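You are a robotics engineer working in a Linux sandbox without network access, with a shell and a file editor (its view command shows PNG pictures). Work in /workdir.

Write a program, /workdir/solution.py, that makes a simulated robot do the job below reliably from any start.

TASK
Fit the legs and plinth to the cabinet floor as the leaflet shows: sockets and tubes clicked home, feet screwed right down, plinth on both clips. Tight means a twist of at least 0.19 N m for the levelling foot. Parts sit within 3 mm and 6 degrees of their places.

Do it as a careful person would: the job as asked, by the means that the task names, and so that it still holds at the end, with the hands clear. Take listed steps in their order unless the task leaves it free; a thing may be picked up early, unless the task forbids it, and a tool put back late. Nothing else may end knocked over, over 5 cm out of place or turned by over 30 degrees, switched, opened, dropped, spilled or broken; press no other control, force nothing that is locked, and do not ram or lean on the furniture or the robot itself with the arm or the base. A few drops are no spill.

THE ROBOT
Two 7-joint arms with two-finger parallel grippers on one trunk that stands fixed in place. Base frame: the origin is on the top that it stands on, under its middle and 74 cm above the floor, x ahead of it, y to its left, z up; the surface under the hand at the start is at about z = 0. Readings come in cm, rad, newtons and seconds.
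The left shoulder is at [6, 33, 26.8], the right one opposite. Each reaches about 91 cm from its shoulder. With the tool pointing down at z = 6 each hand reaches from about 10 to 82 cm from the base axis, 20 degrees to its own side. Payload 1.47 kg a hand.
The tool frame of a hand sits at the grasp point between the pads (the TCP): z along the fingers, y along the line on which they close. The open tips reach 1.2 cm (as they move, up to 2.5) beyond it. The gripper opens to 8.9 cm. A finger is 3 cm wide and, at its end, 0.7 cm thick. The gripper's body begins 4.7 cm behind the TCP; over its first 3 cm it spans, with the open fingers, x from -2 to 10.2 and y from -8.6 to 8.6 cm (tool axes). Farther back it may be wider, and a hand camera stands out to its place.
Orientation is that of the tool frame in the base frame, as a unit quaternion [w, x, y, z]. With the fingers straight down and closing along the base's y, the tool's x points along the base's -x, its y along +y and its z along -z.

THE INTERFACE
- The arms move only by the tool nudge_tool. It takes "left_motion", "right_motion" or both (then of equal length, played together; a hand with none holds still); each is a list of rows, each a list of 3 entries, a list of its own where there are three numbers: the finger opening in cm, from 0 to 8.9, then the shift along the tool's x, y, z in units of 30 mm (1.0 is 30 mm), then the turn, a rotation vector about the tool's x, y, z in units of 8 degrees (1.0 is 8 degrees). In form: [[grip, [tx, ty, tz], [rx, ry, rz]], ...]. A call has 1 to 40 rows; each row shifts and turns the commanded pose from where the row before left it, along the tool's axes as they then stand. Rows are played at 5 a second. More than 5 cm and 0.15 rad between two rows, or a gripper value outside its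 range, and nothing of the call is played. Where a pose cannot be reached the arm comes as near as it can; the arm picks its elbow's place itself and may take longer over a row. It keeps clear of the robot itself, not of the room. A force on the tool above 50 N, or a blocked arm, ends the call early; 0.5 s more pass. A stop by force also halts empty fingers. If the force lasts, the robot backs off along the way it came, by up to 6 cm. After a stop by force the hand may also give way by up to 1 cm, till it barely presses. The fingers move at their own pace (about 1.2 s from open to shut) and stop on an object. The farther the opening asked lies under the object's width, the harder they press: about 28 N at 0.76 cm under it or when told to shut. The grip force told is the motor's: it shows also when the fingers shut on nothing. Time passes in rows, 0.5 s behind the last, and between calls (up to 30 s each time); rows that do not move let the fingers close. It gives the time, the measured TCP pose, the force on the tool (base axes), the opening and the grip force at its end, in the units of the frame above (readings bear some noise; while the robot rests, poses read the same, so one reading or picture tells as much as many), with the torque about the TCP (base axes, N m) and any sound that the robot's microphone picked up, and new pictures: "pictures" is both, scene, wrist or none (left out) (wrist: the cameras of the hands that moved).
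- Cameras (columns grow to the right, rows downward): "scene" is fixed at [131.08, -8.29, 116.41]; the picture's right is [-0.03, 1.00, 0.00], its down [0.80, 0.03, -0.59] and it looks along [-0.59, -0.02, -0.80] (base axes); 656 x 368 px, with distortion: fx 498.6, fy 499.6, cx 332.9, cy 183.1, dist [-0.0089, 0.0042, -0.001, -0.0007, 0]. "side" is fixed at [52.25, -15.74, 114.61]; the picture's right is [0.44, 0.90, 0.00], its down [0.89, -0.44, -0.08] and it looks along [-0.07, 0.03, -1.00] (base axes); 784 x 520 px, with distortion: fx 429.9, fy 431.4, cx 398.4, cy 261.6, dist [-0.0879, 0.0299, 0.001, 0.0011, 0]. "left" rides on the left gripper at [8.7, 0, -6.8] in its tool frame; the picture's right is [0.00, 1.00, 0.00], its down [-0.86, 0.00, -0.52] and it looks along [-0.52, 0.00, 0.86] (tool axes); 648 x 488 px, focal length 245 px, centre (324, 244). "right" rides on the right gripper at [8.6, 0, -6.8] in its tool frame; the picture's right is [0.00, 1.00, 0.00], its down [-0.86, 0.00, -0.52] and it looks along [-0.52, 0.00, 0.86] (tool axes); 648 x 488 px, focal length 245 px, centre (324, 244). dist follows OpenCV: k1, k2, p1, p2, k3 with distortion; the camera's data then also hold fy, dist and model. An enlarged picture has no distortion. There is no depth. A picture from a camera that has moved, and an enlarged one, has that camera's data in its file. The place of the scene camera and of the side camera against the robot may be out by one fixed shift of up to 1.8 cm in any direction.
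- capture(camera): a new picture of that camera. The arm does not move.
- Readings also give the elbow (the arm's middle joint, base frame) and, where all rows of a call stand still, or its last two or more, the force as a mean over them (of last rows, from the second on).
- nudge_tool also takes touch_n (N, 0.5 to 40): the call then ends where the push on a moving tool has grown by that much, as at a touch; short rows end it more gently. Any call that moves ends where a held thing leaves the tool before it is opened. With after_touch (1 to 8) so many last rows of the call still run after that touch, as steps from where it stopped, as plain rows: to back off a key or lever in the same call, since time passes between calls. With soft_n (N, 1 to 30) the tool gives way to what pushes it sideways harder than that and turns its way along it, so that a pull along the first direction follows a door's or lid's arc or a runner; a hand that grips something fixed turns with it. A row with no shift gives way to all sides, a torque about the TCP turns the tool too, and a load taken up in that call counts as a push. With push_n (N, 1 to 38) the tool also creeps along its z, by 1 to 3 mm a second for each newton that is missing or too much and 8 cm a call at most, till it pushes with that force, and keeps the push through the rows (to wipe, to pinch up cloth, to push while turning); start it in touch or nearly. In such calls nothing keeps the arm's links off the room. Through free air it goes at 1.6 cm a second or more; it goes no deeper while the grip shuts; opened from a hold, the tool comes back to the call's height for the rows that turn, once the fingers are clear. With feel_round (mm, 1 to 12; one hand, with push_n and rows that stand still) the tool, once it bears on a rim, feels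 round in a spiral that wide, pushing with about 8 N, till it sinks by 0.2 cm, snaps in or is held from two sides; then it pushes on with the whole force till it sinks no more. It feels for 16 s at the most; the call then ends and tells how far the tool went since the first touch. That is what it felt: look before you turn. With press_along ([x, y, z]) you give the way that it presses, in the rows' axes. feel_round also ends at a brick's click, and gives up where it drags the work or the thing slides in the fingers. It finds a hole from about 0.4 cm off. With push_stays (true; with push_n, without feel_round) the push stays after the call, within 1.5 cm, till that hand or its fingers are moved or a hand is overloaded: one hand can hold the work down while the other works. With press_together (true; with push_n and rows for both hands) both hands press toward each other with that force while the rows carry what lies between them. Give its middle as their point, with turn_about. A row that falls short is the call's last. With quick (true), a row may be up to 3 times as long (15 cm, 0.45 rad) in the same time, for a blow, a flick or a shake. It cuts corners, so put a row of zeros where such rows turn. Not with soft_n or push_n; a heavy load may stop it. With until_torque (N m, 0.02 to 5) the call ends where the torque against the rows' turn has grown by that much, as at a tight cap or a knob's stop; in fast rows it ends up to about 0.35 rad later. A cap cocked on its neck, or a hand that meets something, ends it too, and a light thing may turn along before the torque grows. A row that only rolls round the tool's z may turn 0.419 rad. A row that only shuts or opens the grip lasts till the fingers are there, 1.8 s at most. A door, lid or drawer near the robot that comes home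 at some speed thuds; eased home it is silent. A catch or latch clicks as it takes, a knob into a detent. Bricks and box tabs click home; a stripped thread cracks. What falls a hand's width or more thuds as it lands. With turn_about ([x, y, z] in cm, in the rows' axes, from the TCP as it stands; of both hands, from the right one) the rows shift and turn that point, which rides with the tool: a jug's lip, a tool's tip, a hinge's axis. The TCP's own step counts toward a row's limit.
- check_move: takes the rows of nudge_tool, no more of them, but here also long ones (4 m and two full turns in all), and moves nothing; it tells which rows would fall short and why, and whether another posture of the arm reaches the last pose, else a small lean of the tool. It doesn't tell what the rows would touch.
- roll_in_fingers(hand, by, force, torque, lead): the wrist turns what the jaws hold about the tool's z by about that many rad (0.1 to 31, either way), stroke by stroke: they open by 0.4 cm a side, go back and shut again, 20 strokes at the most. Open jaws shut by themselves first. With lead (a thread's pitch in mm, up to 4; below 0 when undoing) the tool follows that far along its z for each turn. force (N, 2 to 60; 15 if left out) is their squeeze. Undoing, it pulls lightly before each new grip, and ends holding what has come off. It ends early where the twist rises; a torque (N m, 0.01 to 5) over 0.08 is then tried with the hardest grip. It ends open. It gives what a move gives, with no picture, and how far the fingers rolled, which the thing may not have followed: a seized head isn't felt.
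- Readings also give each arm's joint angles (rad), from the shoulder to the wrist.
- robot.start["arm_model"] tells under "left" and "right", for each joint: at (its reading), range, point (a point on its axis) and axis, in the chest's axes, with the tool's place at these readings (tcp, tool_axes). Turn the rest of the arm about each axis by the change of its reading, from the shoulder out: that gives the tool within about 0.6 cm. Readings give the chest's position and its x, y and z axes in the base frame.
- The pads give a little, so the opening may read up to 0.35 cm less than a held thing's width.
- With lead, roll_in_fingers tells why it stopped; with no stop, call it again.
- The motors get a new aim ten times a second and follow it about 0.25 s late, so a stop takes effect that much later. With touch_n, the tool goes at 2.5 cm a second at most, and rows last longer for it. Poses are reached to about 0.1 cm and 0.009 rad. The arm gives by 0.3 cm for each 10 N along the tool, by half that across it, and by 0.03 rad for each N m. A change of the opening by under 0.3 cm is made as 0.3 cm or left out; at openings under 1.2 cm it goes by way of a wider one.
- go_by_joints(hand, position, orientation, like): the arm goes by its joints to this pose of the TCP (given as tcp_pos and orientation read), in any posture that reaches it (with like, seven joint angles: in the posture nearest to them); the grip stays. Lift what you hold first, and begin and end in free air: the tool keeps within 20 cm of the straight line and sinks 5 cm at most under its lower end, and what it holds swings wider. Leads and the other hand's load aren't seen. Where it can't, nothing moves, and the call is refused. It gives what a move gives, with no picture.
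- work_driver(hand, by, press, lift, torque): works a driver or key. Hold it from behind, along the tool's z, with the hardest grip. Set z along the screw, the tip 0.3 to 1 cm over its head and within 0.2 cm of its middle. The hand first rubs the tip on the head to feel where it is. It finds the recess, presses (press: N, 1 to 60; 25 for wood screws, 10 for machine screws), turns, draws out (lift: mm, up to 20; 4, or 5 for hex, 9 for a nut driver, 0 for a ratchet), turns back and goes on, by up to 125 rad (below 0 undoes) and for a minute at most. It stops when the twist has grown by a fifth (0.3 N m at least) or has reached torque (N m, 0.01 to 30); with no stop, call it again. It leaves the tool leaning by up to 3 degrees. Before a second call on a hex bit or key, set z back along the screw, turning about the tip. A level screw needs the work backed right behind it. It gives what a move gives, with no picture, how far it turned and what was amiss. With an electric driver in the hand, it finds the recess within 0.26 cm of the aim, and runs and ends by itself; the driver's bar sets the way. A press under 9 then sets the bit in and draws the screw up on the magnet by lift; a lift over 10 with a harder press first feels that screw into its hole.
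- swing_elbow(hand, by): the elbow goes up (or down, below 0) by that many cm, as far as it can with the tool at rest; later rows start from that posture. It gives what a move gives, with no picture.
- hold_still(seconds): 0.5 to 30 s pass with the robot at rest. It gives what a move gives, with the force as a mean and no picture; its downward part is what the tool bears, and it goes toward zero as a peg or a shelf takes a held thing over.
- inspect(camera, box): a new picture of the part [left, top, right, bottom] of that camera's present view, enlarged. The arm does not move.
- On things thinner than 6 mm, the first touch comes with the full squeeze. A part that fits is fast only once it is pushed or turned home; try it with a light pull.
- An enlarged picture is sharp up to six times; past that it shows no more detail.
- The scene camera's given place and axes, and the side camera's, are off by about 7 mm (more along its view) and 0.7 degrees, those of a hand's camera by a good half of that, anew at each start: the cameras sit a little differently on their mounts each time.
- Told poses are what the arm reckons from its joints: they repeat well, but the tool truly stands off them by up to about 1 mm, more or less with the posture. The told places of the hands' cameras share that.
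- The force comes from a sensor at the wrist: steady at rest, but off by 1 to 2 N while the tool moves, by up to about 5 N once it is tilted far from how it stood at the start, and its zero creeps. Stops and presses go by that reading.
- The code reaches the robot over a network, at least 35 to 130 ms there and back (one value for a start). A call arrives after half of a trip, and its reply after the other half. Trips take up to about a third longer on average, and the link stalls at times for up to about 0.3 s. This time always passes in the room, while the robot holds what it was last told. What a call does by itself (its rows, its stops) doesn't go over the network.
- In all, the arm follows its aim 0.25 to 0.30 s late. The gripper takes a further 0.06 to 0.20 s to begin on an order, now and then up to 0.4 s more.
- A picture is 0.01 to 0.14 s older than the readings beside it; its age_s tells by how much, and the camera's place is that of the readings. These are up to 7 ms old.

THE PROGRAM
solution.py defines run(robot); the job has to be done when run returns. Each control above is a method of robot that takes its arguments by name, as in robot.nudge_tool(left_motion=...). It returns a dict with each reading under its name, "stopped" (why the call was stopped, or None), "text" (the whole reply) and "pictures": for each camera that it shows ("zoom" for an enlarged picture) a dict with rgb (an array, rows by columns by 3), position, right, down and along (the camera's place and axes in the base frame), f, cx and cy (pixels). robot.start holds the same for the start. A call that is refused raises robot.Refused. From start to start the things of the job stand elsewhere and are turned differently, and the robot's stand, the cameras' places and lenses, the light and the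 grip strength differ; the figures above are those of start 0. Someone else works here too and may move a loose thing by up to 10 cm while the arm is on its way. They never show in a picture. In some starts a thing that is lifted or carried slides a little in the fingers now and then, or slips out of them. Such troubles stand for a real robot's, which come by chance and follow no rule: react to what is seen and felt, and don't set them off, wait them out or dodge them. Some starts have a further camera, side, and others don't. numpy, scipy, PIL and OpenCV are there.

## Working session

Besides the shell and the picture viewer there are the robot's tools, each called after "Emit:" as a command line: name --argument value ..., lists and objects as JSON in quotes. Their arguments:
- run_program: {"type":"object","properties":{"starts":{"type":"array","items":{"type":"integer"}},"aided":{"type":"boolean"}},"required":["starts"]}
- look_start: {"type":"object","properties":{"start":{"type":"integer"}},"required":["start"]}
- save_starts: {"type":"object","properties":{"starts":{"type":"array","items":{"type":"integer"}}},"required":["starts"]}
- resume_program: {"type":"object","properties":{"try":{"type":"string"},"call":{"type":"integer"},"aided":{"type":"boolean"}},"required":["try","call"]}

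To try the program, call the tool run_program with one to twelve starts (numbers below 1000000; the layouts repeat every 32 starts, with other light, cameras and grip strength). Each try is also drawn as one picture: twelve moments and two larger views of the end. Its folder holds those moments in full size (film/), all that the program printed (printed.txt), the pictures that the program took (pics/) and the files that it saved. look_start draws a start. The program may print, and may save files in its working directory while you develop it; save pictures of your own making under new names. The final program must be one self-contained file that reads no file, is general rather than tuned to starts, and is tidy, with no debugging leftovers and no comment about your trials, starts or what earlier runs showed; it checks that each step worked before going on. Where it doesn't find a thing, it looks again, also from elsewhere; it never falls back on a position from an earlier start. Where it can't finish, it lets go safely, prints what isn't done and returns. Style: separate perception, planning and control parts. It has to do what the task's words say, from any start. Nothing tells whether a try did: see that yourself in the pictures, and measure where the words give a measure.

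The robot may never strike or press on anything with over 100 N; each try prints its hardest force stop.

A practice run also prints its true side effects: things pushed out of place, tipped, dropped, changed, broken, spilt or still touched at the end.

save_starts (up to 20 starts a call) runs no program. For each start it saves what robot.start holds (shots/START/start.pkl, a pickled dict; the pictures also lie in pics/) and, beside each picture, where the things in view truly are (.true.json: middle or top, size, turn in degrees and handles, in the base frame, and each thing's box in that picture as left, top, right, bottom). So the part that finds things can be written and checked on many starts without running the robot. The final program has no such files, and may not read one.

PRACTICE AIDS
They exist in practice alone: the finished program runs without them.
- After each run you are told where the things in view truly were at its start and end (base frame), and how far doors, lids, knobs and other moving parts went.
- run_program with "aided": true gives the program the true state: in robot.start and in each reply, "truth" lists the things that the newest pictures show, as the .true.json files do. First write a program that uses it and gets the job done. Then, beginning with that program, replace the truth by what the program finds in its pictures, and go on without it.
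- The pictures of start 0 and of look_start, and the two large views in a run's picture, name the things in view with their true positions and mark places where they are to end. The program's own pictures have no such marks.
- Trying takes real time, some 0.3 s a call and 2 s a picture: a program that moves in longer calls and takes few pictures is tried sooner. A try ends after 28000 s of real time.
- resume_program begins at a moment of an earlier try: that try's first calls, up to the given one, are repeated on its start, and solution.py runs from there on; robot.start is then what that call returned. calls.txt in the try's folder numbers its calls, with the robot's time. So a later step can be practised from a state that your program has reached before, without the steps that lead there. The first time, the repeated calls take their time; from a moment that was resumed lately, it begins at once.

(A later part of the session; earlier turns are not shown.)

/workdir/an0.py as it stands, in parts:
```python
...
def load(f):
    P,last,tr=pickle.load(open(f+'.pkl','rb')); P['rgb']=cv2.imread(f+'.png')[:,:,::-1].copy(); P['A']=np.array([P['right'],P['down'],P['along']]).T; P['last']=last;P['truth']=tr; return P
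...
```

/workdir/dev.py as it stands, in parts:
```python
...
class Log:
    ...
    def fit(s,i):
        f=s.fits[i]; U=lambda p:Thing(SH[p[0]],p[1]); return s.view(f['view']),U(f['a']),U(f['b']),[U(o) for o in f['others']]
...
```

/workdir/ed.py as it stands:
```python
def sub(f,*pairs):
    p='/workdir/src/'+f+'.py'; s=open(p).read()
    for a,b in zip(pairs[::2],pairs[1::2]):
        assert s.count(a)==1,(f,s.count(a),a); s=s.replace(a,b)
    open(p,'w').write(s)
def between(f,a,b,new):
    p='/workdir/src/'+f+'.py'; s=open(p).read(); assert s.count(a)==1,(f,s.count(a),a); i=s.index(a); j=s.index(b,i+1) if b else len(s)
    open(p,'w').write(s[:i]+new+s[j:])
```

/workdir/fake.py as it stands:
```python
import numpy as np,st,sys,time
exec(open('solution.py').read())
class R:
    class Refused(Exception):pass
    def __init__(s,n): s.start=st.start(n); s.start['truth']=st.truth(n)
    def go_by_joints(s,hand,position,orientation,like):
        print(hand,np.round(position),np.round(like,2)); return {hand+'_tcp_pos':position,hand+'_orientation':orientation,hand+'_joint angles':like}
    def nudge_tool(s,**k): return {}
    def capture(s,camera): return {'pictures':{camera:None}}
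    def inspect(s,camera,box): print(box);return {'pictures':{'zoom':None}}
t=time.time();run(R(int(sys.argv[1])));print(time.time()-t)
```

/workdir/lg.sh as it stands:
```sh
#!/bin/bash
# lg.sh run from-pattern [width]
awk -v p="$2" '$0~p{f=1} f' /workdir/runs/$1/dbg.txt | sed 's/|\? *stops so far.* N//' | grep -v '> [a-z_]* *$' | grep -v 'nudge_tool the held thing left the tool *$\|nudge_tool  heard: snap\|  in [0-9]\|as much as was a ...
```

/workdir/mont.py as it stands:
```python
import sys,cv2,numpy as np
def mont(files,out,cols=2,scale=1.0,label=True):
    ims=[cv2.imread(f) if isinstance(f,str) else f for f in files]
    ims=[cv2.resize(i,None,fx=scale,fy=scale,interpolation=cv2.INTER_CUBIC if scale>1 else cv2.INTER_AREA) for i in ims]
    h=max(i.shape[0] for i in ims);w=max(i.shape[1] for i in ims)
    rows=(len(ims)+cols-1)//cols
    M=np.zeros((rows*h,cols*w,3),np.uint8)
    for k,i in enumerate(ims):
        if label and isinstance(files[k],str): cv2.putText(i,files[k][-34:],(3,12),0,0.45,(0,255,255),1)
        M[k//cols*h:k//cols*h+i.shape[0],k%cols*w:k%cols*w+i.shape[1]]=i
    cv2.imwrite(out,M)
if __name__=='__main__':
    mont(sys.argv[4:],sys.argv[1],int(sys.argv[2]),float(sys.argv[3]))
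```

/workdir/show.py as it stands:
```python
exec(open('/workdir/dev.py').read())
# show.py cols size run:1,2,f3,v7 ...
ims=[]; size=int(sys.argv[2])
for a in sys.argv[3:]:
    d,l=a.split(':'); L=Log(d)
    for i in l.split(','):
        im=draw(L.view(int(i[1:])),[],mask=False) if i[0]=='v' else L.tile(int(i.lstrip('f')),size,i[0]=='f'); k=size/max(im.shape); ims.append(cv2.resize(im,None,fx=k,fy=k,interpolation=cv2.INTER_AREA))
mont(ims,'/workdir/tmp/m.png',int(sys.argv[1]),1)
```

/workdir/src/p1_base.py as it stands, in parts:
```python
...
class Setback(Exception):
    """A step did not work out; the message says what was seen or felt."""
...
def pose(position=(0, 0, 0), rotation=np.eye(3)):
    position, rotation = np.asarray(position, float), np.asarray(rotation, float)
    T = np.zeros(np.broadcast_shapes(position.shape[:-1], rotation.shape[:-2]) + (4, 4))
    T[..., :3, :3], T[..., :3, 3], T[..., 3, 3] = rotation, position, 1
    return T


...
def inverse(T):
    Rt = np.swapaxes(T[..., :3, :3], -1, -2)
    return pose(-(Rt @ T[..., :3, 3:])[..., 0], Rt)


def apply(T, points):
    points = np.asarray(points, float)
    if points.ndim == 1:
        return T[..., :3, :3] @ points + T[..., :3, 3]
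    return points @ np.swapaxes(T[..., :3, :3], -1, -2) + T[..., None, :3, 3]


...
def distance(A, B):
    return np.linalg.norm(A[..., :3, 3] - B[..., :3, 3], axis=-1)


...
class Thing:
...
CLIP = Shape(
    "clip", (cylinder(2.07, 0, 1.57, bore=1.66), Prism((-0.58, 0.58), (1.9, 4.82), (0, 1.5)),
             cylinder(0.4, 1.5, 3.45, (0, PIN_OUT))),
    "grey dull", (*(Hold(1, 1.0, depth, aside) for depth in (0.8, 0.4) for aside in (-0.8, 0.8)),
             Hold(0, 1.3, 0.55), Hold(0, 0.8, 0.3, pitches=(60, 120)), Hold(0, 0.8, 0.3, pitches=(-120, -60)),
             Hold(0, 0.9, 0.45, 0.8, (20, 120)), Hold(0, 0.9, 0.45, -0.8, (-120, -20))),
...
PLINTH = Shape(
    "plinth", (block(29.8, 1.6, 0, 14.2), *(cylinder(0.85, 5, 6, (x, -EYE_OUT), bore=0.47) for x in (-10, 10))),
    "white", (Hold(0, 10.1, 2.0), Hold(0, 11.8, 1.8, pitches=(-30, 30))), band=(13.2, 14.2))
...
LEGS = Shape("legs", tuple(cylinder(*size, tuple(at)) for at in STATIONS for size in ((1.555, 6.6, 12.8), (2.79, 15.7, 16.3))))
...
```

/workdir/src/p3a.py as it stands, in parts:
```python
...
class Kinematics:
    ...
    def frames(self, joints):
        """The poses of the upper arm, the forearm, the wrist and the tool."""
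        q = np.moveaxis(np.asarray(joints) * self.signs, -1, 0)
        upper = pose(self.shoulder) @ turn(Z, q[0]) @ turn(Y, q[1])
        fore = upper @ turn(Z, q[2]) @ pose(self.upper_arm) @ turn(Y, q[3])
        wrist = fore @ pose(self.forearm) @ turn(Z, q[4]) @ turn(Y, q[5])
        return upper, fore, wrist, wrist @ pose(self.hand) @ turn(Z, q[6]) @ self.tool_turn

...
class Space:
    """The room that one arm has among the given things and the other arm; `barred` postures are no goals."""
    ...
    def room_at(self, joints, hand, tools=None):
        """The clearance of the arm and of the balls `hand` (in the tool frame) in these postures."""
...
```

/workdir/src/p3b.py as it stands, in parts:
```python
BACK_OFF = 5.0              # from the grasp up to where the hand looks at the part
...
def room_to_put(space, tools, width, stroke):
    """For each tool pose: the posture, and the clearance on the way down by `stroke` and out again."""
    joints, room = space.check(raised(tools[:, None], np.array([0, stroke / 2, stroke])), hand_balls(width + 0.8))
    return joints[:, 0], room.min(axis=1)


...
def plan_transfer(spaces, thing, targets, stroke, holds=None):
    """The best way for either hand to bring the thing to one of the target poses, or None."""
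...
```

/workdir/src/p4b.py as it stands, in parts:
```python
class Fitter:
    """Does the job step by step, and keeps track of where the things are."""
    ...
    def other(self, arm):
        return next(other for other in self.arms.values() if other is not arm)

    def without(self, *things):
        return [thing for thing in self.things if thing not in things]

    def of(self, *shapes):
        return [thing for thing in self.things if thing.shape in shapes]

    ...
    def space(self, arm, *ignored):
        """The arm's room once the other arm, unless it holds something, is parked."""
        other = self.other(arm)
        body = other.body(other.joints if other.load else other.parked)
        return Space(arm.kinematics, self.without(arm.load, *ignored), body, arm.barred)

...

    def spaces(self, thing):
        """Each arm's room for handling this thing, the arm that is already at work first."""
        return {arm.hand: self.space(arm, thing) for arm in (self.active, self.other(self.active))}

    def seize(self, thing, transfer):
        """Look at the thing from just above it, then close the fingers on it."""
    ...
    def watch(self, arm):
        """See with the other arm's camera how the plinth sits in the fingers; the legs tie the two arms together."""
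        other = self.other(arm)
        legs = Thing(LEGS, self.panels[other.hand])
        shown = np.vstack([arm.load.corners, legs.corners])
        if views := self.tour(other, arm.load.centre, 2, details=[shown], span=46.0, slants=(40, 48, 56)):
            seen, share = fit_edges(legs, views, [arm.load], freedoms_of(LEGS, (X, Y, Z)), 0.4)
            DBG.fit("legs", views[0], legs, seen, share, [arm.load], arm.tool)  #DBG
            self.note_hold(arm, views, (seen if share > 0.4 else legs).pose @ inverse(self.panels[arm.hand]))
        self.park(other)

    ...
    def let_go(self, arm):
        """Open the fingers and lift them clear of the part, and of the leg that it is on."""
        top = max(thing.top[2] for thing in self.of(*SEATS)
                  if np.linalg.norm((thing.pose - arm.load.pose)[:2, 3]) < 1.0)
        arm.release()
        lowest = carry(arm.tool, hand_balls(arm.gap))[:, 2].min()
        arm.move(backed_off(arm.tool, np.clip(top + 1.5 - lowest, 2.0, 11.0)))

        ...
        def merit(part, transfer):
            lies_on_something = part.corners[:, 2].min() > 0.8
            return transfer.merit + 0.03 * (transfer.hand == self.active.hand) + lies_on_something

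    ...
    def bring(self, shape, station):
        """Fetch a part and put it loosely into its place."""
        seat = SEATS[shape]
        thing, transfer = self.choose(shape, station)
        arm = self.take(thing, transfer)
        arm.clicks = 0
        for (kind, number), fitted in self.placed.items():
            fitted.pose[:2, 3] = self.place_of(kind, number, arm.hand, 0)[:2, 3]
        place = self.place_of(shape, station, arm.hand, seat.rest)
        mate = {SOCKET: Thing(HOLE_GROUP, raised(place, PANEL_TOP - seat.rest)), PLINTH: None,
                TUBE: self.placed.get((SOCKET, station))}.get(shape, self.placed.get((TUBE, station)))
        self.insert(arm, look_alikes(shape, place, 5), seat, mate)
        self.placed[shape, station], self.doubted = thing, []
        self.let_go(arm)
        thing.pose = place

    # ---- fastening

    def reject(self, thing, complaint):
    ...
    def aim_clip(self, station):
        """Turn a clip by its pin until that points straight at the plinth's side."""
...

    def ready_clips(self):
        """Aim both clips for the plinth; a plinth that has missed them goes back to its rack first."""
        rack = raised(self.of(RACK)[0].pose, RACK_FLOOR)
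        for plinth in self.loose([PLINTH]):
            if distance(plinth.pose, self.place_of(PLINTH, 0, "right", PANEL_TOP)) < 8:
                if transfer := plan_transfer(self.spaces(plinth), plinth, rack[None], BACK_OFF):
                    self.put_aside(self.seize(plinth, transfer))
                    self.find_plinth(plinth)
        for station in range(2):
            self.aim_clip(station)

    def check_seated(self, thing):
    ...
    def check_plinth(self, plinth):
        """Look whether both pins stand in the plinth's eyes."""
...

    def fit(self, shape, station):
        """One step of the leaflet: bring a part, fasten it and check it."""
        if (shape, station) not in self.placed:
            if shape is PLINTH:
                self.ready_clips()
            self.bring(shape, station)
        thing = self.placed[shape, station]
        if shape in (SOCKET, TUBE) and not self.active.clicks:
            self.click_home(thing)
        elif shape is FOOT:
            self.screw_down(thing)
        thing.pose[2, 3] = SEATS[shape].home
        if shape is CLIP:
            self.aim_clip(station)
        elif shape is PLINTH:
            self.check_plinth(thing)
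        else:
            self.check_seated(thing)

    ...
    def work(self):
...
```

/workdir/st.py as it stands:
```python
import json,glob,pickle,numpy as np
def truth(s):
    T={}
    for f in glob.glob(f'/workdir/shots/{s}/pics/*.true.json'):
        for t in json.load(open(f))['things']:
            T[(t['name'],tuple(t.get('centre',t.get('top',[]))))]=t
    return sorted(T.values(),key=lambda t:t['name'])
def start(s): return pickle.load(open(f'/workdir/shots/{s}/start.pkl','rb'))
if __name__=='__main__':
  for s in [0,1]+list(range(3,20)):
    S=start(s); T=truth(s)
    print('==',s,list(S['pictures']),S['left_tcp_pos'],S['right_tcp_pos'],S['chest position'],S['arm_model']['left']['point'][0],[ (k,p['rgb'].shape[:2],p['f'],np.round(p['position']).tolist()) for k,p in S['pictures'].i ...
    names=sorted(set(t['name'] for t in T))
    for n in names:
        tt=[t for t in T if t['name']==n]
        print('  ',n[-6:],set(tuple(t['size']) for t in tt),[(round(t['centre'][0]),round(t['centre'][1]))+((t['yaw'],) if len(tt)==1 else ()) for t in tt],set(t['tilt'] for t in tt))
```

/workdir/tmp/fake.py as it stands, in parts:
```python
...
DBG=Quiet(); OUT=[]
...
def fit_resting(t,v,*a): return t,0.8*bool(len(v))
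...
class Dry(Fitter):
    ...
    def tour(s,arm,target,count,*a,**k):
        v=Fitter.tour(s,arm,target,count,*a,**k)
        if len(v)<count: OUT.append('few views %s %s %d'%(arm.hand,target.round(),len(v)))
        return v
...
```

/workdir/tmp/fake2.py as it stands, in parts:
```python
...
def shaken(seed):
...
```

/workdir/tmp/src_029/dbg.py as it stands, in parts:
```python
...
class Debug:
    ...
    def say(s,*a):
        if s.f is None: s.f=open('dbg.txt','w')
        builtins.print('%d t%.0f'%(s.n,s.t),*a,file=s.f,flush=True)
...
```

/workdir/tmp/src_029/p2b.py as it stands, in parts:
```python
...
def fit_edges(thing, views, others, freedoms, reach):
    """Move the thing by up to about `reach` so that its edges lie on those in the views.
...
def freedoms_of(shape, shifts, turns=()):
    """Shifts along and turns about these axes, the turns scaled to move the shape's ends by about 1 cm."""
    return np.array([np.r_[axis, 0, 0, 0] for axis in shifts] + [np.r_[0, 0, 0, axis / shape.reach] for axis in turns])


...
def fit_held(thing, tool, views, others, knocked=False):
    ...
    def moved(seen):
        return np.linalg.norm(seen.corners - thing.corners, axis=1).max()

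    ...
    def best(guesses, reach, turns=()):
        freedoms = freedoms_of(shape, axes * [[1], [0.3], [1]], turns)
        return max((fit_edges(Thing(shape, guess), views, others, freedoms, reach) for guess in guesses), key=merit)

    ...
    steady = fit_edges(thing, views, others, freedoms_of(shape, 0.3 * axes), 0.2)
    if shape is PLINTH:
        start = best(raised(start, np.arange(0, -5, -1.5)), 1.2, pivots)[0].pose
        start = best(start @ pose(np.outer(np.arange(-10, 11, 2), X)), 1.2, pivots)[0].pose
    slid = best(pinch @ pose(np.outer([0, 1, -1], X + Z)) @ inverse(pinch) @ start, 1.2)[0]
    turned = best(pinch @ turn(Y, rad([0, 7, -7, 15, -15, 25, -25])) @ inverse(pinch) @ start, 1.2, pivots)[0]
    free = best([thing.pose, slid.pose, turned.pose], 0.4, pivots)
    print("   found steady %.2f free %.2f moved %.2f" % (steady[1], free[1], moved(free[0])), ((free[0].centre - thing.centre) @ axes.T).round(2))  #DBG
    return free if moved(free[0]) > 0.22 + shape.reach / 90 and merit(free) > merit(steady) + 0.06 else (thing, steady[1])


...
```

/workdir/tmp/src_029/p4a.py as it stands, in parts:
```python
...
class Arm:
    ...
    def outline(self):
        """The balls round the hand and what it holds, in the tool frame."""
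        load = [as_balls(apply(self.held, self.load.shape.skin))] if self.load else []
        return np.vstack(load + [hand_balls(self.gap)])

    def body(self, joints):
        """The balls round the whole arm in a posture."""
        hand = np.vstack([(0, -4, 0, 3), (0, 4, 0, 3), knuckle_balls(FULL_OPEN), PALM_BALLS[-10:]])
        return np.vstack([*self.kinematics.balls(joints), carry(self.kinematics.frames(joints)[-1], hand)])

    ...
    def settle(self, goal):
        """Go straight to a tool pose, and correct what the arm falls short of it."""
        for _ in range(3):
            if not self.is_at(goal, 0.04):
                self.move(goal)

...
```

```bash
cd /workdir && cp -r src tmp/src_031; for s in 72 73 77 70; do echo == $s; ./lg.sh 031_start$s 'CHECKPOINT plinth' 170 | sed 's/(Hold(piece=\([0-9]\).*))/p\1/' | grep -v 'carried\|found steady'; done
```

```text
== 72
571 t1034 CHECKPOINT plinth
578 t1046 meas #71 0.57 [0.13 -0.07 0.] [0. 0. -0.1] true[-0.01 -0.04 0.18] tilt 0
584 t1057 meas #74 0.60 [0.1 -0.01 0.] [0. 0. -0.3] true[-0.11 0. 0.18] tilt 0
584 t1057 take plinth [76.4 -33.3 7.5] right p0, '1.00 1.50') [0. 0.]
587 t1065 pre #77 0.68 [0.03 0.05 -0.] [0. 0. 0.3] true[-0.42 -0.25 0.] tilt 0
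597 t1087 legs #78 0.57 [-0.06 0.03 0.08] [0. 0. 0.] 
597 t1087 held #79 0.86 [-0.42 0.05 -0.03] [0. 0.4 0.] true[-0.02 -0.02 0.04] tilt 1
611 t1132 legs #81 0.57 [0.04 -0.02 0.08] [0. 0. 0.] 
611 t1132 held #82 0.62 [0. 0. 0.] [0. 0. 0.] true[0.09 -0.07 0.02] tilt 0
619 t1151 legs #84 0.57 [0.01 -0.01 0.11] [0. 0. 0.] 
619 t1151 held #85 0.61 [0. 0. 0.] [0. 0. 0.] true[0.02 -0.11 0.05] tilt 0
622 t1162 enter 2.82 False
632 t1176 meas #87 0.89 [-0.06 0.06 0.] [0. 0. -0.3] true[-0.05 -0.02 0.] tilt 0
638 t1183 meas #90 0.58 [0.05 -0.04 0.] [0. 0. 2.5] true[-0.15 -0.06 0.18] tilt 1
644 t1192 meas #93 0.65 [0.04 0.07 0.] [0. 0. 1.7] true[-0.09 0.1 0.18] tilt 0
644 t1192 pin-eye [[0.04, 0.04, 3.2], [0.01, 0.04, 3.2]]
644 t1192 END 329 MB
== 73
511 t878 CHECKPOINT plinth
518 t889 meas #62 0.56 [0.04 -0.14 0.] [0. 0. -0.7] true[0.04 -0.05 0.18] tilt 0
524 t900 meas #65 0.65 [0.04 0.05 0.] [0. 0. -1.2] true[-0.06 -0.02 0.18] tilt 0
524 t900 take plinth [76.3 -33.2 7.5] right p0, '1.00 1.50') [0. 0.]
527 t907 pre #68 0.91 [-0.01 -0.01 0.] [0. 0. 0.] true[-0.01 -0.01 0.] tilt 0
537 t926 legs #69 0.62 [-0.16 0.04 0.14] [0. 0. 0.] 
537 t926 held #70 0.85 [0. 0. 0.] [0. 0. 0.] true[0.26 0.18 0.3] tilt 0
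551 t971 legs #72 0.65 [0.01 0.03 0.07] [0. 0. 0.] 
551 t971 held #73 0.83 [0. 0. 0.] [0. 0. 0.] true[-0.12 0.13 0.23] tilt 1
559 t989 legs #75 0.65 [0. 0.03 0.05] [0. 0. 0.] 
559 t989 held #76 0.88 [0. 0. 0.] [0. 0. 0.] true[-0.1 0.12 0.21] tilt 0
562 t1000 enter 2.75 False
572 t1012 meas #78 0.86 [0.17 0.06 0.] [0. 0. -0.] true[0.05 -0.03 -0.] tilt 0
578 t1020 meas #81 0.55 [0.1 -0.07 0.] [0. 0. -3.] true[-0.05 -0.06 0.18] tilt 3
584 t1029 meas #84 0.61 [0.03 0.06 0.] [0. 0. -1.2] true[-0.03 -0.03 0.18] tilt 0
584 t1029 pin-eye [[0.09, 0.09, 3.2], [0.01, 0.01, 3.2]]
584 t1029 END 338 MB
== 77
488 t892 CHECKPOINT plinth
495 t903 meas #62 0.49 [0.09 -0.22 0.] [0. 0. -0.] true[-0.14 -0.01 0.18] tilt 0
501 t913 meas #65 0.55 [0.08 0.01 -0.] [0. 0. -0.7] true[-0.06 -0. 0.18] tilt 0
501 t913 take plinth [69.2 -40.3 7.5] right p0, '1.00 1.50') [0. 0.]
504 t921 pre #68 0.84 [-0.02 -0.03 0.] [0. 0. -0.1] true[0.07 0.05 0.] tilt 0
513 t940 legs #69 0.56 [-0.01 0.03 -0.12] [0. 0. 0.] 
513 t940 held #70 0.63 [0.48 -0.05 0.15] [0. 0.3 0.] true[-0.17 -0.01 0.1] tilt 1
527 t984 legs #72 0.38 [-0.11 0.12 0.21] [0. 0. 0.] 
527 t984 held #73 0.73 [-0.33 -0.03 -0.31] [0. 0.4 -0.] true[-0.13 0.39 -0.04] tilt 0
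535 t1002 legs #75 0.43 [-0.14 0.1 0.03] [0. 0. 0.] 
535 t1002 held #76 0.73 [0. 0. 0.] [0. 0. 0.] true[-0.29 0.38 -0.02] tilt 1
540 t1013 enter 2.83 False
550 t1025 meas #78 0.81 [0.22 -0.01 0.] [0. 0. -0.2] true[-0.04 0.02 -0.] tilt 0
556 t1031 meas #81 0.54 [0.12 -0.16 0.] [0. 0. -1.7] true[-0.08 0. 0.18] tilt 0
562 t1039 meas #84 0.48 [0.04 0.08 -0.] [0. 0. -1.2] true[-0.03 0.06 0.18] tilt 0
562 t1039 pin-eye [[0.09, 0.08, 3.2], [0.05, -0.12, 3.2]]
562 t1039 END 328 MB
== 70
493 t936 CHECKPOINT plinth
500 t947 meas #61 0.62 [0.06 -0.16 0.] [0. 0. -1.2] true[-0.11 0.02 0.18] tilt 0
506 t956 meas #64 0.64 [0.13 0.03 0.] [0. 0. -1.4] true[-0.05 0.04 0.18] tilt 0
506 t956 take plinth [72.8 -36.8 7.5] right p0, '1.00 1.50') [0. 0.]
509 t964 pre #67 0.95 [-0.03 0.07 0.] [0. 0. -0.1] true[0.02 0.03 0.] tilt 0
519 t983 legs #68 0.63 [-0.01 -0. 0.09] [0. 0. 0.] 
519 t983 held #69 0.87 [0. 0. 0.] [0. 0. 0.] true[0.12 0.19 0.15] tilt 0
533 t1026 legs #71 0.57 [0. -0.02 0.09] [0. 0. 0.] 
533 t1026 held #72 0.73 [0. 0. 0.] [0. 0. 0.] true[-0.04 0.2 0.12] tilt 0
541 t1043 legs #74 0.59 [0.01 0. 0.06] [0. 0. 0.] 
541 t1043 held #75 0.74 [0. 0. 0.] [0. 0. 0.] true[-0.15 0.19 0.06] tilt 0
546 t1054 enter 2.76 False
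556 t1066 meas #77 0.84 [0.19 -0.09 0.] [0. 0. -0.] true[0.02 -0.03 0.] tilt 0
562 t1073 meas #80 0.46 [-0.35 -0.14 -0.] [0. 0. 15.4] true[-0.36 0.3 0.18] tilt 0
568 t1082 meas #83 0.68 [0.12 -0.02 0.] [0. 0. -0.9] true[-0.07 -0.02 0.18] tilt 0
568 t1082 pin-eye [[1.05, -0.84, 3.2], [-0.05, -0.04, 3.2]]
568 t1082 Trying again: the plinth is not on both pins.
576 t1091 take plinth [36. -15.4 8.9] right p0, '1.00 1.50') [0. 0.]
579 t1101 pre #86 0.76 [-0.03 0.04 0.] [0. 0. 0.1] true[0.03 -0.04 -0.] tilt 0
588 t1118 legs #87 0.58 [0. -0.01 0.06] [0. 0. 0.] 
588 t1118 held #88 0.62 [0. 0. 0.] [0. 0. 0.] true[0.03 -0.07 -0.06] tilt 1
604 t1165 legs #90 0.60 [0.02 -0. 0.08] [0. 0. 0.] 
604 t1165 held #91 0.92 [0. 0. 0.] [0. 0. 0.] true[-0.08 0.08 0.] tilt 1
612 t1185 legs #93 0.61 [0.02 0.01 0.07] [0. 0. 0.] 
612 t1185 held #94 0.89 [0. 0. 0.] [0. 0. 0.] true[-0.17 0.09 -0.02] tilt 1
632 t1223 meas #96 0.64 [0.46 0.08 0.] [0. 0. -17.4] true[-0.08 0.03 0.18] tilt 0
638 t1232 meas #99 0.67 [-0.02 0.03 -0.] [0. 0. 0.4] true[-0.06 0.02 0.18] tilt 0
638 t1232 take plinth [73.8 -35.9 7.5] right p0, '1.00 1.50') [0. 0.]
641 t1237 pre #102 0.93 [-0.04 0.1 0.] [0. 0. 0.] true[0.04 -0.02 0.] tilt 0
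650 t1254 legs #103 0.62 [0.01 -0.03 0.05] [0. 0. 0.] 
650 t1254 held #104 0.85 [0. 0. 0.] [0. 0. 0.] true[0.05 0.02 0.16] tilt 1
664 t1296 legs #106 0.55 [0.04 -0.02 0.05] [0. 0. 0.] 
664 t1296 held #107 0.74 [0. 0. 0.] [0. 0. 0.] true[0.16 0.01 0.21] tilt 1
672 t1313 legs #109 0.61 [-0.01 0.01 0.09] [0. 0. 0.] 
672 t1313 held #110 0.82 [0. 0. 0.] [0. 0. 0.] true[0.09 0.05 0.19] tilt 1
677 t1325 enter 2.75 False
687 t1338 meas #112 0.68 [-0.14 -0.07 0.] [0. 0. -0.2] true[-0.04 -0.05 0.] tilt 0
693 t1346 meas #115 0.64 [0.03 -0.08 0.] [0. 0. 3.2] true[-0.01 0.04 0.18] tilt 0
699 t1353 meas #118 0.63 [-0.02 0.02 -0.] [0. 0. 2.7] true[-0.02 0.11 0.18] tilt 0
699 t1353 pin-eye [[-0.05, 0.01, 3.2], [-0.01, -0.06, 3.2]]
699 t1353 END 330 MB
```

```bash
cd /workdir && cat > tmp/p5.py <<'E'
exec(open('/workdir/dev.py').read())
from multiprocessing import Pool
cv2.setNumThreads(1)
def print(*a): pass
import builtins
def one(d):
    L=Log(d); out=[]
    for i,f in enumerate(L.fits):
        if f['tag']!='legs': continue
        idx=[j for j in (i+1,i+2) if j<len(L.fits) and L.fits[j]['tag']=='held']
        V=[L.fit(j)[0] for j in idx]; _,a,b,O=L.fit(idx[0]); _,l0,l1,_=L.fit(i)
        if np.linalg.norm(a.centre-l0.centre)>25: continue
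        T=V[-1].truth; tp=[x for x in T if x['name']=='plinth board']; tl=[x['centre'] for x in T if x['name']=='levelling foot']
        if not tp or len(tl)<4: continue
        R=l0.pose[:3,:3]; legs=(apply(l1.pose,[0,-1.5,13.85])-np.mean(tl,0))@R
        ax=a.pose[:3,:3].T
        r=[(b.centre-tp[0]['centre'])@R]; sh=[f['share'],L.fits[idx[0]]['share']]
        for fr in (freedoms_of(PLINTH,ax*[[1],[.3],[1]],[ax[1]]),freedoms_of(PLINTH,ax,[ax[1],Z]),freedoms_of(PLINTH,ax[[0,2]],[ax[1]])):
            s,share=fit_edges(b,V,O,fr,.4); r.append((s.centre-tp[0]['centre'])@R); sh.append(share)
        out.append((d,i,len(V),legs,np.array(r),np.array(sh)))
    return out
D=[d.split('/')[-2] for d in sorted(glob.glob('/workdir/runs/0[23][0179]_*/dbg.pkl')) if d.split('/')[-2]>'027']
with Pool(2) as p: A=sum(p.map(one,D,1),[])
for d,i,n,legs,r,sh in A[1::2]: builtins.print(d[:3],d[9:],i,n,legs,'used',r[0]-legs,'free',r[1]-legs,sh[:3])
E=np.array([x[4]-x[3] for x in A]); builtins.print('mean',E.mean(0),'rms',np.sqrt((E**2).mean(0)),'abs rms',np.sqrt((np.array([x[4] for x in A])**2).mean(0)),np.sqrt((np.array([x[3] for x in A])**2).mean(0)),sep='\n')
E
export OMP_NUM_THREADS=1; time python3 tmp/p5.py; python3 show.py 2 760 031_start70:f75,f76 031_start77:f76,f77
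```

```text
027 1 84 2 [-0.   -0.02 -0.08] used [0.06 0.02 0.25] free [-0.05  0.01  0.04] [0.6  0.83 0.9 ]
027 13 84 2 [-0.05  0.05 -0.08] used [ 0.08 -0.14 -0.04] free [ 0.   -0.09  0.05] [0.62 0.63 0.91]
027 14 83 2 [ 0.03  0.04 -0.12] used [-0.09 -0.03  0.04] free [ 0.03 -0.02  0.11] [0.63 0.82 0.84]
027 19 81 2 [-0.07 -0.02 -0.1 ] used [-0.12 -0.12  0.05] free [ 0.   -0.02  0.15] [0.63 0.7  0.7 ]
029 32 97 2 [-0.08 -0.05 -0.16] used [-0.05  0.02  0.05] free [-0.06  0.01  0.05] [0.63 0.91 0.91]
029 35 75 2 [-0.02 -0.03 -0.13] used [ 0.1  -0.08 -0.07] free [ 0.   -0.05  0.08] [0.76 0.77 0.88]
029 36 85 2 [-0.07 -0.08 -0.09] used [ 0.03 -0.05  0.09] free [ 0.06 -0.06  0.01] [0.61 0.78 0.85]
029 37 79 2 [ 0.02  0.05 -0.12] used [ 0.05 -0.07 -0.04] free [ 0.01 -0.04  0.03] [0.59 0.79 0.87]
029 38 89 2 [ 0.02  0.05 -0.15] used [-0.05 -0.1   0.01] free [ 0.04 -0.    0.19] [0.62 0.87 0.87]
029 41 86 2 [-0.   -0.03 -0.09] used [-0.07 -0.07  0.25] free [-0.04  0.05  0.02] [0.66 0.85 0.83]
030 65 75 2 [ 0.01 -0.02 -0.09] used [ 0.04 -0.11 -0.01] free [-0.09 -0.09 -0.03] [0.67 0.87 0.87]
030 69 75 2 [ 0.06 -0.11 -0.14] used [-0.11  0.04  0.08] free [-0.09 -0.03  0.07] [0.69 0.83 0.83]
030 71 77 2 [-0.07 -0.1  -0.08] used [-0.09 -0.15  0.1 ] free [-0.14  0.01  0.04] [0.65 0.89 0.9 ]
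031 42 77 2 [-0.04 -0.05 -0.09] used [ 0.07 -0.06  0.13] free [ 0.06 -0.04  0.02] [0.61 0.81 0.86]
031 47 77 2 [ 0.04  0.   -0.07] used [ 0.02 -0.05  0.09] free [-0.03 -0.02  0.11] [0.65 0.87 0.87]
031 64 89 2 [ 0.03  0.04 -0.12] used [-0.1   0.02  0.18] free [ 0.03 -0.04  0.11] [0.64 0.83 0.88]
031 67 74 2 [ 0.04  0.06 -0.09] used [ 0.02 -0.02 -0.17] free [-0.05 -0.05  0.09] [0.59 0.84 0.83]
031 68 83 2 [-0.05  0.08 -0.14] used [ 0.12 -0.11  0.09] free [ 0.03 -0.04  0.13] [0.73 0.81 0.81]
031 70 74 2 [-0.09  0.08 -0.11] used [-0.15 -0.05  0.05] free [ 0.02 -0.03  0.13] [0.59 0.74 0.8 ]
031 70 106 2 [-0.06  0.1  -0.1 ] used [ 0.16  0.02 -0.11] free [ 0.04 -0.05  0.08] [0.55 0.74 0.79]
031 72 81 2 [ 0.06 -0.02 -0.13] used [0.05 0.03 0.11] free [-0.01  0.02  0.14] [0.57 0.62 0.61]
031 73 72 2 [ 0.13  0.03 -0.12] used [-0.3  -0.02 -0.11] free [-0.08  0.01  0.05] [0.65 0.83 0.86]
031 75 78 2 [-0.   -0.02 -0.08] used [ 0.07 -0.01  0.03] free [-0.03  0.01  0.06] [0.59 0.77 0.77]
031 77 72 2 [-0.24  0.08 -0.26] used [-0.13  0.11  0.29] free [-0.12  0.1   0.28] [0.38 0.73 0.73]
mean
[[-0.02 -0.04  0.06]
 [-0.01 -0.02  0.09]
 [-0.02  0.01  0.07]
 [-0.01 -0.04  0.1 ]]
rms
[[0.11 0.07 0.12]
 [0.06 0.05 0.11]
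 [0.06 0.06 0.09]
 [0.06 0.07 0.12]]
abs rms
[[0.13 0.09 0.12]
 [0.09 0.07 0.06]
 [0.1  0.09 0.06]
 [0.09 0.09 0.06]]
[0.08 0.06 0.11]
real	0m7.974s
user	0m13.887s
sys	0m0.708s
```

View /workdir/tmp/m.png

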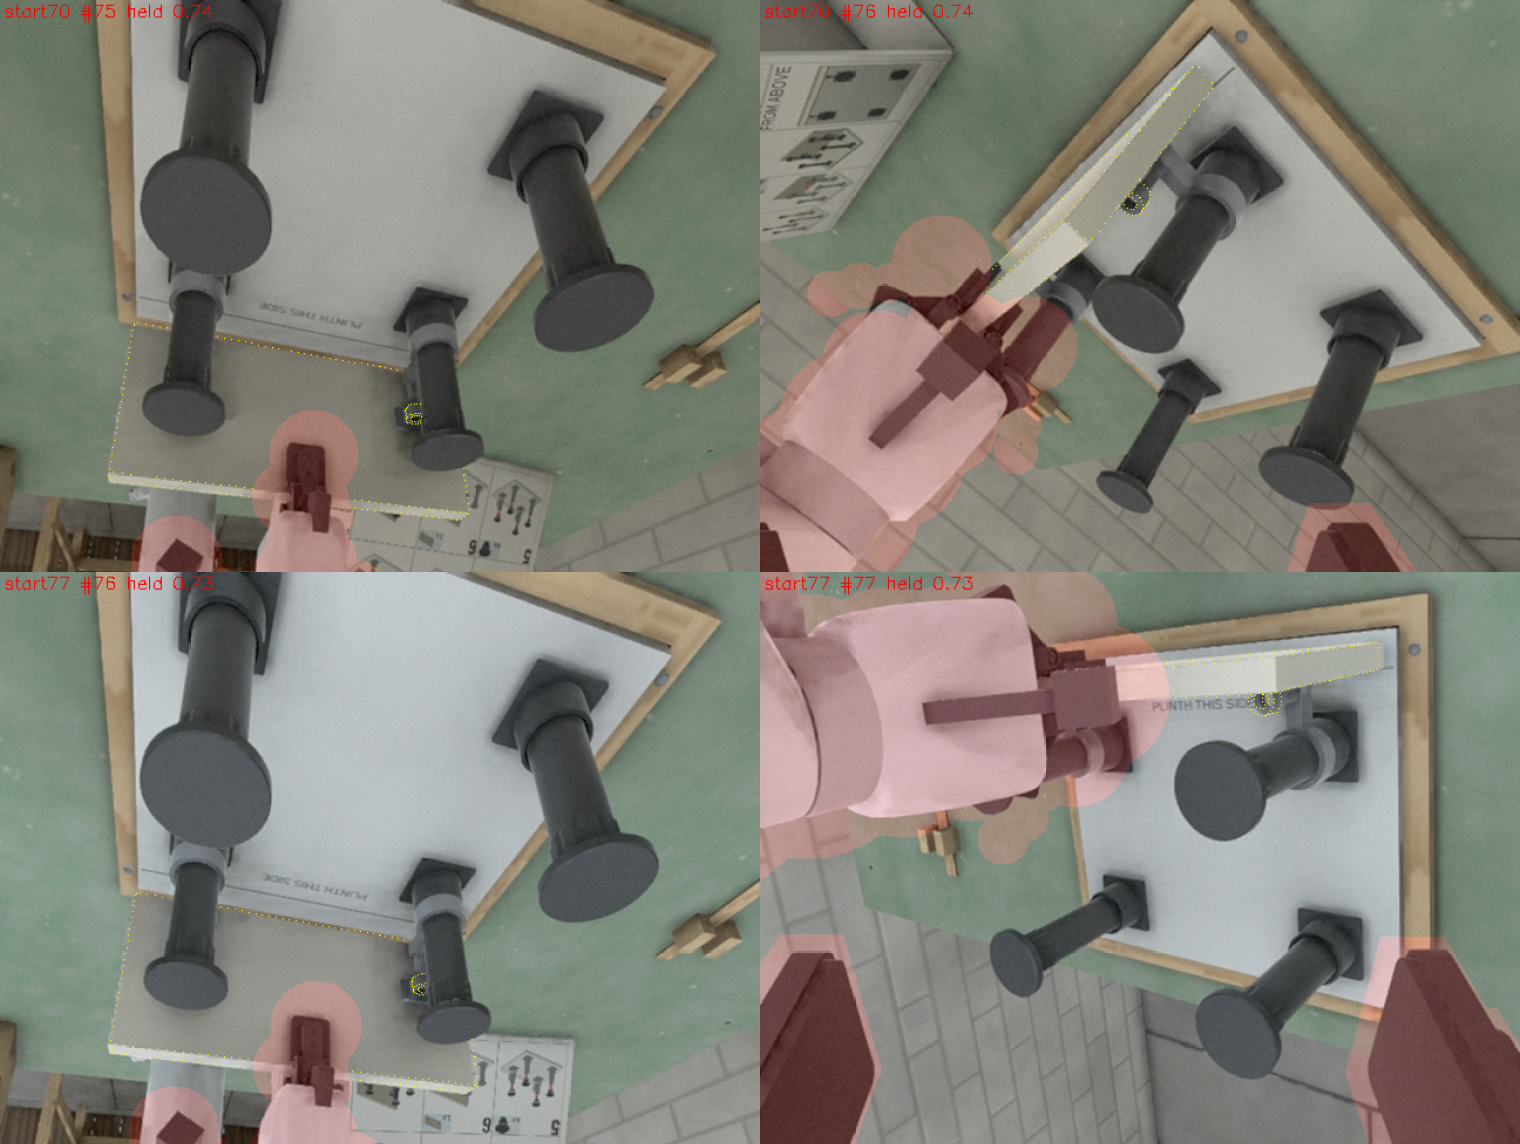

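```bash
cd /workdir && python3 - <<'E'
from ed import *
sub('p2b','''    return free if moved(free[0]) > 0.22 + shape.reach / 90 and merit(free) > merit(steady) + 0.06 else (thing, steady[1])
''','''    has_moved = moved(free[0]) > 0.22 + shape.reach / 90 and merit(free) > merit(steady) + 0.06
    if shape is PLINTH:     # seen whole and from two sides, it shows small moves too
        return best([free[0].pose if has_moved else thing.pose], 0.4, pivots)
    return free if has_moved else (thing, steady[1])
''')
sub('p4b','''        self.placed[shape, station], self.doubted = thing, []
        self.let_go(arm)
        thing.pose = place
''','''        self.placed[shape, station], self.doubted = thing, []
        if shape is PLINTH:
            arm.settle(self.centring(place) @ arm.tool)
        self.let_go(arm)
        thing.pose = place
''',
'''    def spaces(self, thing):''','''    def centring(self, plinth_pose):
        """The shift that brings the plinth midway between the legs."""
        panel = self.panels["right"]
        return pose(panel[:3, 0] * ((panel - plinth_pose)[:3, 3] @ panel[:3, 0]))

    def spaces(self, thing):''',
'''    def ready_clips(self):''','''    def locate_legs(self):
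        """Take the panel's pose anew from its legs: it has play in its frame, and the screwing shifts it."""
        legs = Thing(LEGS, self.panels["right"])
        views = self.tour(self.arms["right"], legs.top, 3, details=[legs.corners], span=32.0)
        seen, share = fit_resting(legs, views, self.of(PLINTH, CLIP), 0.4)
        for view in views: DBG.fit("LEGS", view, legs, seen, share, [], None, view is not views[0])  #DBG
        if share > 0.4:
            self.panels["right"] = seen.pose

    def ready_clips(self):''',
'''        for station in range(2):
            self.aim_clip(station)
''','''        self.locate_legs()
        for station in range(2):
            self.aim_clip(station)
''',
'''    def fit(self, shape, station):''','''    def align_plinth(self, plinth):
        """Slide the plinth along, the clips turning with it, until it is midway between the legs."""
        for allowed in (0.15, 0.15, 0.25):
            self.check_plinth(plinth)
            shift = self.centring(plinth.pose)
            DBG.say(" off centre", shift[:3, 3].round(2))  #DBG
            if distance(shift, pose()) < allowed:
                return
            if transfer := plan_transfer(self.spaces(plinth), plinth, plinth.pose[None], BACK_OFF):
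                arm = self.seize(plinth, transfer)
                arm.settle(shift @ arm.tool)
                self.let_go(arm)
                plinth.pose = self.centring(plinth.pose) @ plinth.pose
        raise Setback("the plinth is not midway between the legs")

    def fit(self, shape, station):''',
'''            self.check_plinth(thing)
''','''            self.align_plinth(thing)
''')
E
python3 show.py 3 500 031_start77:f75,f72,f69; export OMP_NUM_THREADS=1; python3 tmp/fake.py 031_start72 031_start64;  ./lg.sh 031_start64 'CHECKPOINT clip' 170 | sed 's/(Hold(piece=\([0-9]\).*))/p\1/' | head -30
```

```text
031_start64 17s staged tube
031_start72 30s staged foot
295 t472 CHECKPOINT clip
295 t472 take clip [31.6 12.2 1.7] right p1, '0.80 0.48') [0. 0.]
299 t478 pre #34 0.75 [0.02 0.04 0.] [0. 0. -0.7] true[0.02 -0.04 0.18] tilt 0
306 t489 found steady 0.76 free 0.75 moved 0.12 [-0.02 0.09 -0.06]
306 t489 held #35 0.76 [0. 0. 0.] [0. 0. 0.] true[-0.01 -0.02 0.11] tilt 0
306 t489 mate #36 0.51 [0.02 0.06 0.] [0. 0. 0.] true[-0.05 -0.06 0.] tilt 0
310 t494 enter 12.71 True
311 t500 > nudge_tool it sank and bears again, or is held from two sides the right tool went since the first touch: [-0.01, -0.07, -7.21]
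320 t512 meas #37 0.55 [0.05 -0.16 0.] [0. 0. -2.4] true[-0. -0.16 0.18] tilt 0
320 t512 CHECKPOINT clip
320 t512 take clip [6.8 20.8 1.7] left p0, '0.47 0.52') [38. 38.]
324 t520 pre #40 0.78 [0.06 0.04 0.] [0. 0. 1.1] true[0.05 -0.02 0.17] tilt 0
331 t531 found steady 0.60 free 0.77 moved 0.31 [0.17 -0.04 -0.1]
331 t531 held #41 0.77 [0.17 -0.04 -0.1] [0. 2.2 0.] true[-0.02 -0.19 0.17] tilt 0
331 t531 mate #42 0.84 [0.08 -0.1 -0.06] [0. 0. 0.] true[0.05 0.05 0.] tilt 0
335 t536 enter 12.89 True
336 t544 > nudge_tool it sank and bears again, or is held from two sides the left tool went since the first touch: [0.01, 0.03, -0.69]
340 t547 found steady 0.13 free 0.88 moved 1.49 [0.61 0.08 -0.43]
340 t547 held #43 0.88 [0.61 0.08 -0.43] [-0. 13.5 0.] true[-0.64 -1.07 -0.12] tilt 17
340 t547 mate #44 0.82 [0.05 -0.07 -0.04] [0. 0. 0.] true[0.04 -0. 0.] tilt 0
342 t549 found steady 0.84 free 0.88 moved 0.35 [0.04 0.34 -0.04]
342 t549 held #45 0.84 [0. 0. 0.] [0. 0. 0.] true[-0.64 -1.05 0.19] tilt 3
342 t549 mate #46 0.95 [0.04 -0.09 -0.05] [0. 0. 0.] true[0.06 -0.01 0.] tilt 0
346 t554 enter 12.72 True
347 t564 > nudge_tool the left tool went since the first touch: [0.44, 0.79, -0.24]
351 t568 found steady 0.43 free 0.67 moved 1.43 [-0.29 -0.3 0.76]
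351 t568 held #47 0.67 [-0.29 -0.3 0.76] [-0. 11.9 -0.] true[-0.23 -0.59 0.2] tilt 13
351 t568 mate #48 0.93 [0.09 0.02 -0.12] [0. 0. 0.] true[0.02 -0.04 0.] tilt 0
351 t568 Trying again: the clip cannot be brought to its place as it is held.
354 t572 found steady 0.60 free 0.61 moved 0.06 [-0.02 0.02 -0.05]
```

View /workdir/tmp/m.png

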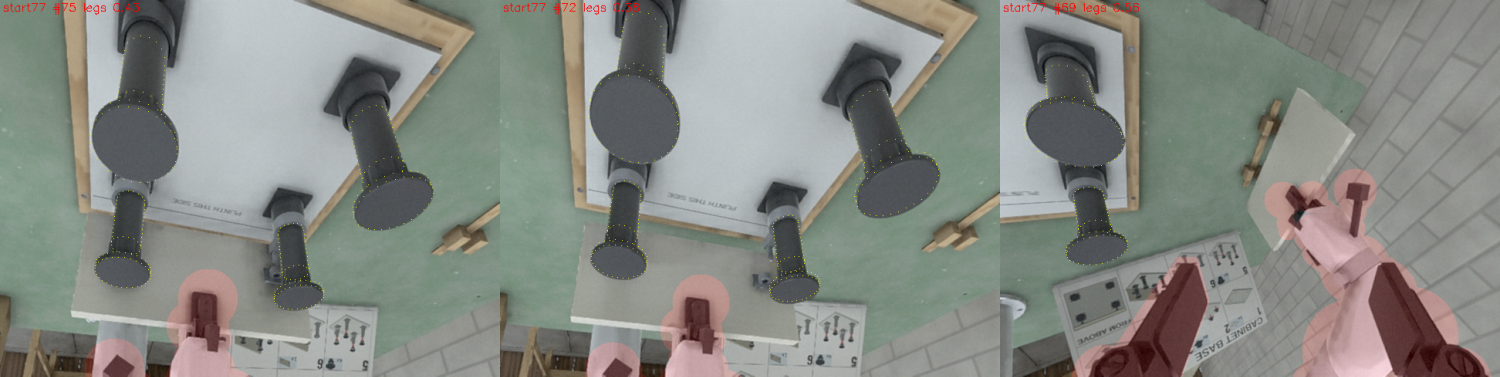

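```bash
cd /workdir && python3 - <<'E'
from ed import *
sub('p4b','(seen if share > 0.4 else legs)','(seen if share > 0.3 else legs)')
E
cat > tmp/f5.py <<'E'
exec(open('/workdir/tmp/fake2.py').read().split("def one(seed)")[0])
d,F=shaken(int(sys.argv[1]))
class Q(Quiet):
    def say(s,*a):
        if a[0] in('take','shove'): P(*a)
DBG=Q()
def print(*a): P(*a)
pp=plan_put
def plan_put(space,j,held,w,T,stroke):
    r=pp(space,j,held,w,T,stroke)
    if r is None: P('  noput',room_to_put(space,T@inverse(held),w,stroke)[1].max(),len(space.barred))
    return r
tr=Fitter.travel
def travel(s,arm,q):
    try: tr(s,arm,q)
    except Refusal:
        o=s.other(arm); sp=Space(arm.kinematics,s.without(arm.load),o.body(o.joints)); T=arm.kinematics.frames(q)[-1]
        P('NOWAY',arm.load and arm.load.shape.name,arm.joints,q,T[:3,3],sp.room_at(np.array([arm.joints,q]),arm.outline())); raise
Fitter.travel=travel
try: F.work()
except Setback as e: P(e)
E
export OMP_NUM_THREADS=1; (python3 tmp/f5.py 85 | grep -v 'take [stfp]' > tmp/o1; python3 tmp/f5.py 73 | grep -B1 -A2 NOWAY >> tmp/o1) & timeout 150 python3 -u tmp/f5.py 57 | head -24 > tmp/o2; wait; cat tmp/o1 tmp/o2 | sed 's/(Hold(piece=\([0-9]\).*))/p\1/; s/  */ /g'
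```

```text
take clip [30.2 14.1 1.7] right p1, '0.80 0.48') [0. 0.]
take clip [ 9.8 22.1 1.7] left p0, '0.35 0.64') [45. 45.]
NOWAY clip [ 2.09 -0.34 0. 2.95 -0.37 1.26 2.88] [ 1.22 0.18 0. 2.37 -0.25 1.35 2.94] [19.91 11.41 7.83] [0.41 1.5 ]
 noput -1.5 1
Trying again: the clip cannot be brought to its place as it is held.
take clip [19.9 13.6 1.6] right p1, '1.00 0.75') [0. 0.]
take clip [ 4.6 18.8 1.7] left p0, '0.64 1.00') [30. 30.]
NOWAY None [-0.71 -0.63 -0. 2.22 -0. 1.55 -0.01] [ 2.02 -0.57 0. 3.02 -0.25 1.18 -0.33] [ 5.19 19.84 7.97] [1.5 1.13]
Trying again: the left arm has no clear way.
take clip [ 4.6 18.8 1.7] left p0, '0.64 1.00') [30. 30.]
take socket [24.7 7.9 2.1] right p0, '1.00 1.10') [0. 0.]
take socket [18.4 12.9 2.1] right p0, '1.00 1.10') [0. 0.]
take socket [11.3 -1.9 2. ] right p0, '1.00 1.50') [15. 15.]
take socket [-5.4 11. 2.1] left p0, '0.94 1.50') [8. 8.]
NOWAY None [-0.71 -0.63 -0. 2.22 -0. 1.55 -0.01] [ 2.14 -0.62 0. 2.99 -0.19 0.76 -1.59] [-5.52 11.08 9.97] [1.5 1.02]
Trying again: the left arm has no clear way.
take socket [-5.4 11. 2.1] left p0, '1.00 1.50') [15. 15.]
NOWAY None [-0.71 -0.63 -0. 2.22 -0. 1.55 -0.01] [ 2.23 -0.66 0. 3.04 -0.38 0.74 -1.53] [-5.61 11.26 9.93] [1.5 1.5]
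Trying again: the left arm has no clear way.
take socket [-5.4 11. 2.1] left p0, '1.00 1.39') [23. 22.]
NOWAY socket [ 2.33 -0.65 0. 3.04 -0.57 0.78 -1.29] [ 1.19 0.16 0. 2.3 -0.64 0.66 -1.36] [28.64 -8.42 9.67] [1.5 1.29]
NOWAY socket [ 2.33 -0.65 0. 3.04 -0.57 0.78 -1.29] [ 1.13 0.47 0. 1.77 -0.14 1.27 -0.29] [29.25 -8.93 9.67] [1.5 1.5]
NOWAY socket [ 2.33 -0.65 0. 3.04 -0.57 0.78 -1.29] [0.91 0.35 0. 1.98 0.38 1.06 0.77] [29.76 -8.32 9.67] [1.5 1.5]
 noput -1.5 5
Trying again: the socket cannot be brought to its place as it is held.
NOWAY socket [ 2.33 -0.65 0. 3.04 -0.57 0.78 -1.29] [ 1.2 -0.16 0. 2.6 -0.01 1.1 -0.02] [15.64 8.67 9.87] [1.5 1.5]
NOWAY socket [ 2.33 -0.65 0. 3.04 -0.57 0.78 -1.29] [ 1.44 -0.66 0. 3.06 -0.6 0.71 -1.42] [14.89 9.3 9.87] [1.5 0.67]
NOWAY socket [ 2.33 -0.65 0. 3.04 -0.57 0.78 -1.29] [ 1.07 -0.19 0. 2.63 0.16 1.08 0.27] [15.88 8.84 9.87] [1.5 1.5]
NOWAY socket [ 2.33 -0.65 0. 3.04 -0.57 0.78 -1.29] [ 0.96 -0.28 0. 2.72 0.33 1.01 0.57] [16.01 9.11 9.87] [1.5 1.5]
Trying again: the socket cannot be brought to its place as it is held.
NOWAY socket [ 2.33 -0.65 0. 3.04 -0.57 0.78 -1.29] [ 0.9 -0.43 0. 2.87 0.49 0.89 0.91] [15.98 9.4 9.87] [1.5 1.5]
NOWAY socket [ 2.33 -0.65 0. 3.04 -0.57 0.78 -1.29] [ 0.93 -0.64 0. 3.04 0.59 0.73 1.36] [15.81 9.64 9.87] [1.5 1.5]
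 noput -1.5 11
Trying again: the socket cannot be brought to its place as it is held.Traceback (most recent call last):
  File "/workdir/tmp/f5.py", line 20, in <module>
    try: F.work()
         ~~~~~~^^
  File "/workdir/src/p4b.py", line 698, in work
    self.recover(*step)
    ~~~~~~~~~~~~^^^^^^^
  File "/workdir/src/p4b.py", line 675, in recover
    self.put_aside(self.active)
    ~~~~~~~~~~~~~~^^^^^^^^^^^^^
  File "/workdir/src/p4b.py", line 393, in put_aside
    if plan_put(self.space(arm), arm.joints, arm.held, arm.width, targets, BACK_OFF) is not None:
       ~~~~~~~~^^^^^^^^^^^^^^^^^^^^^^^^^^^^^^^^^^^^^^^^^^^^^^^^^^^^^^^^^^^^^^^^^^^^^
  File "/workdir/tmp/f5.py", line 11, in plan_put
    if r is None: P('  noput',room_to_put(space,T@inverse(held),w,stroke)[1].max(),len(space.barred))
                  ~^^^^^^^^^^^^^^^^^^^^^^^^^^^^^^^^^^^^^^^^^^^^^^^^^^^^^^^^^^^^^^^^^^^^^^^^^^^^^^^^^^
BrokenPipeError: [Errno 32] Broken pipe
```

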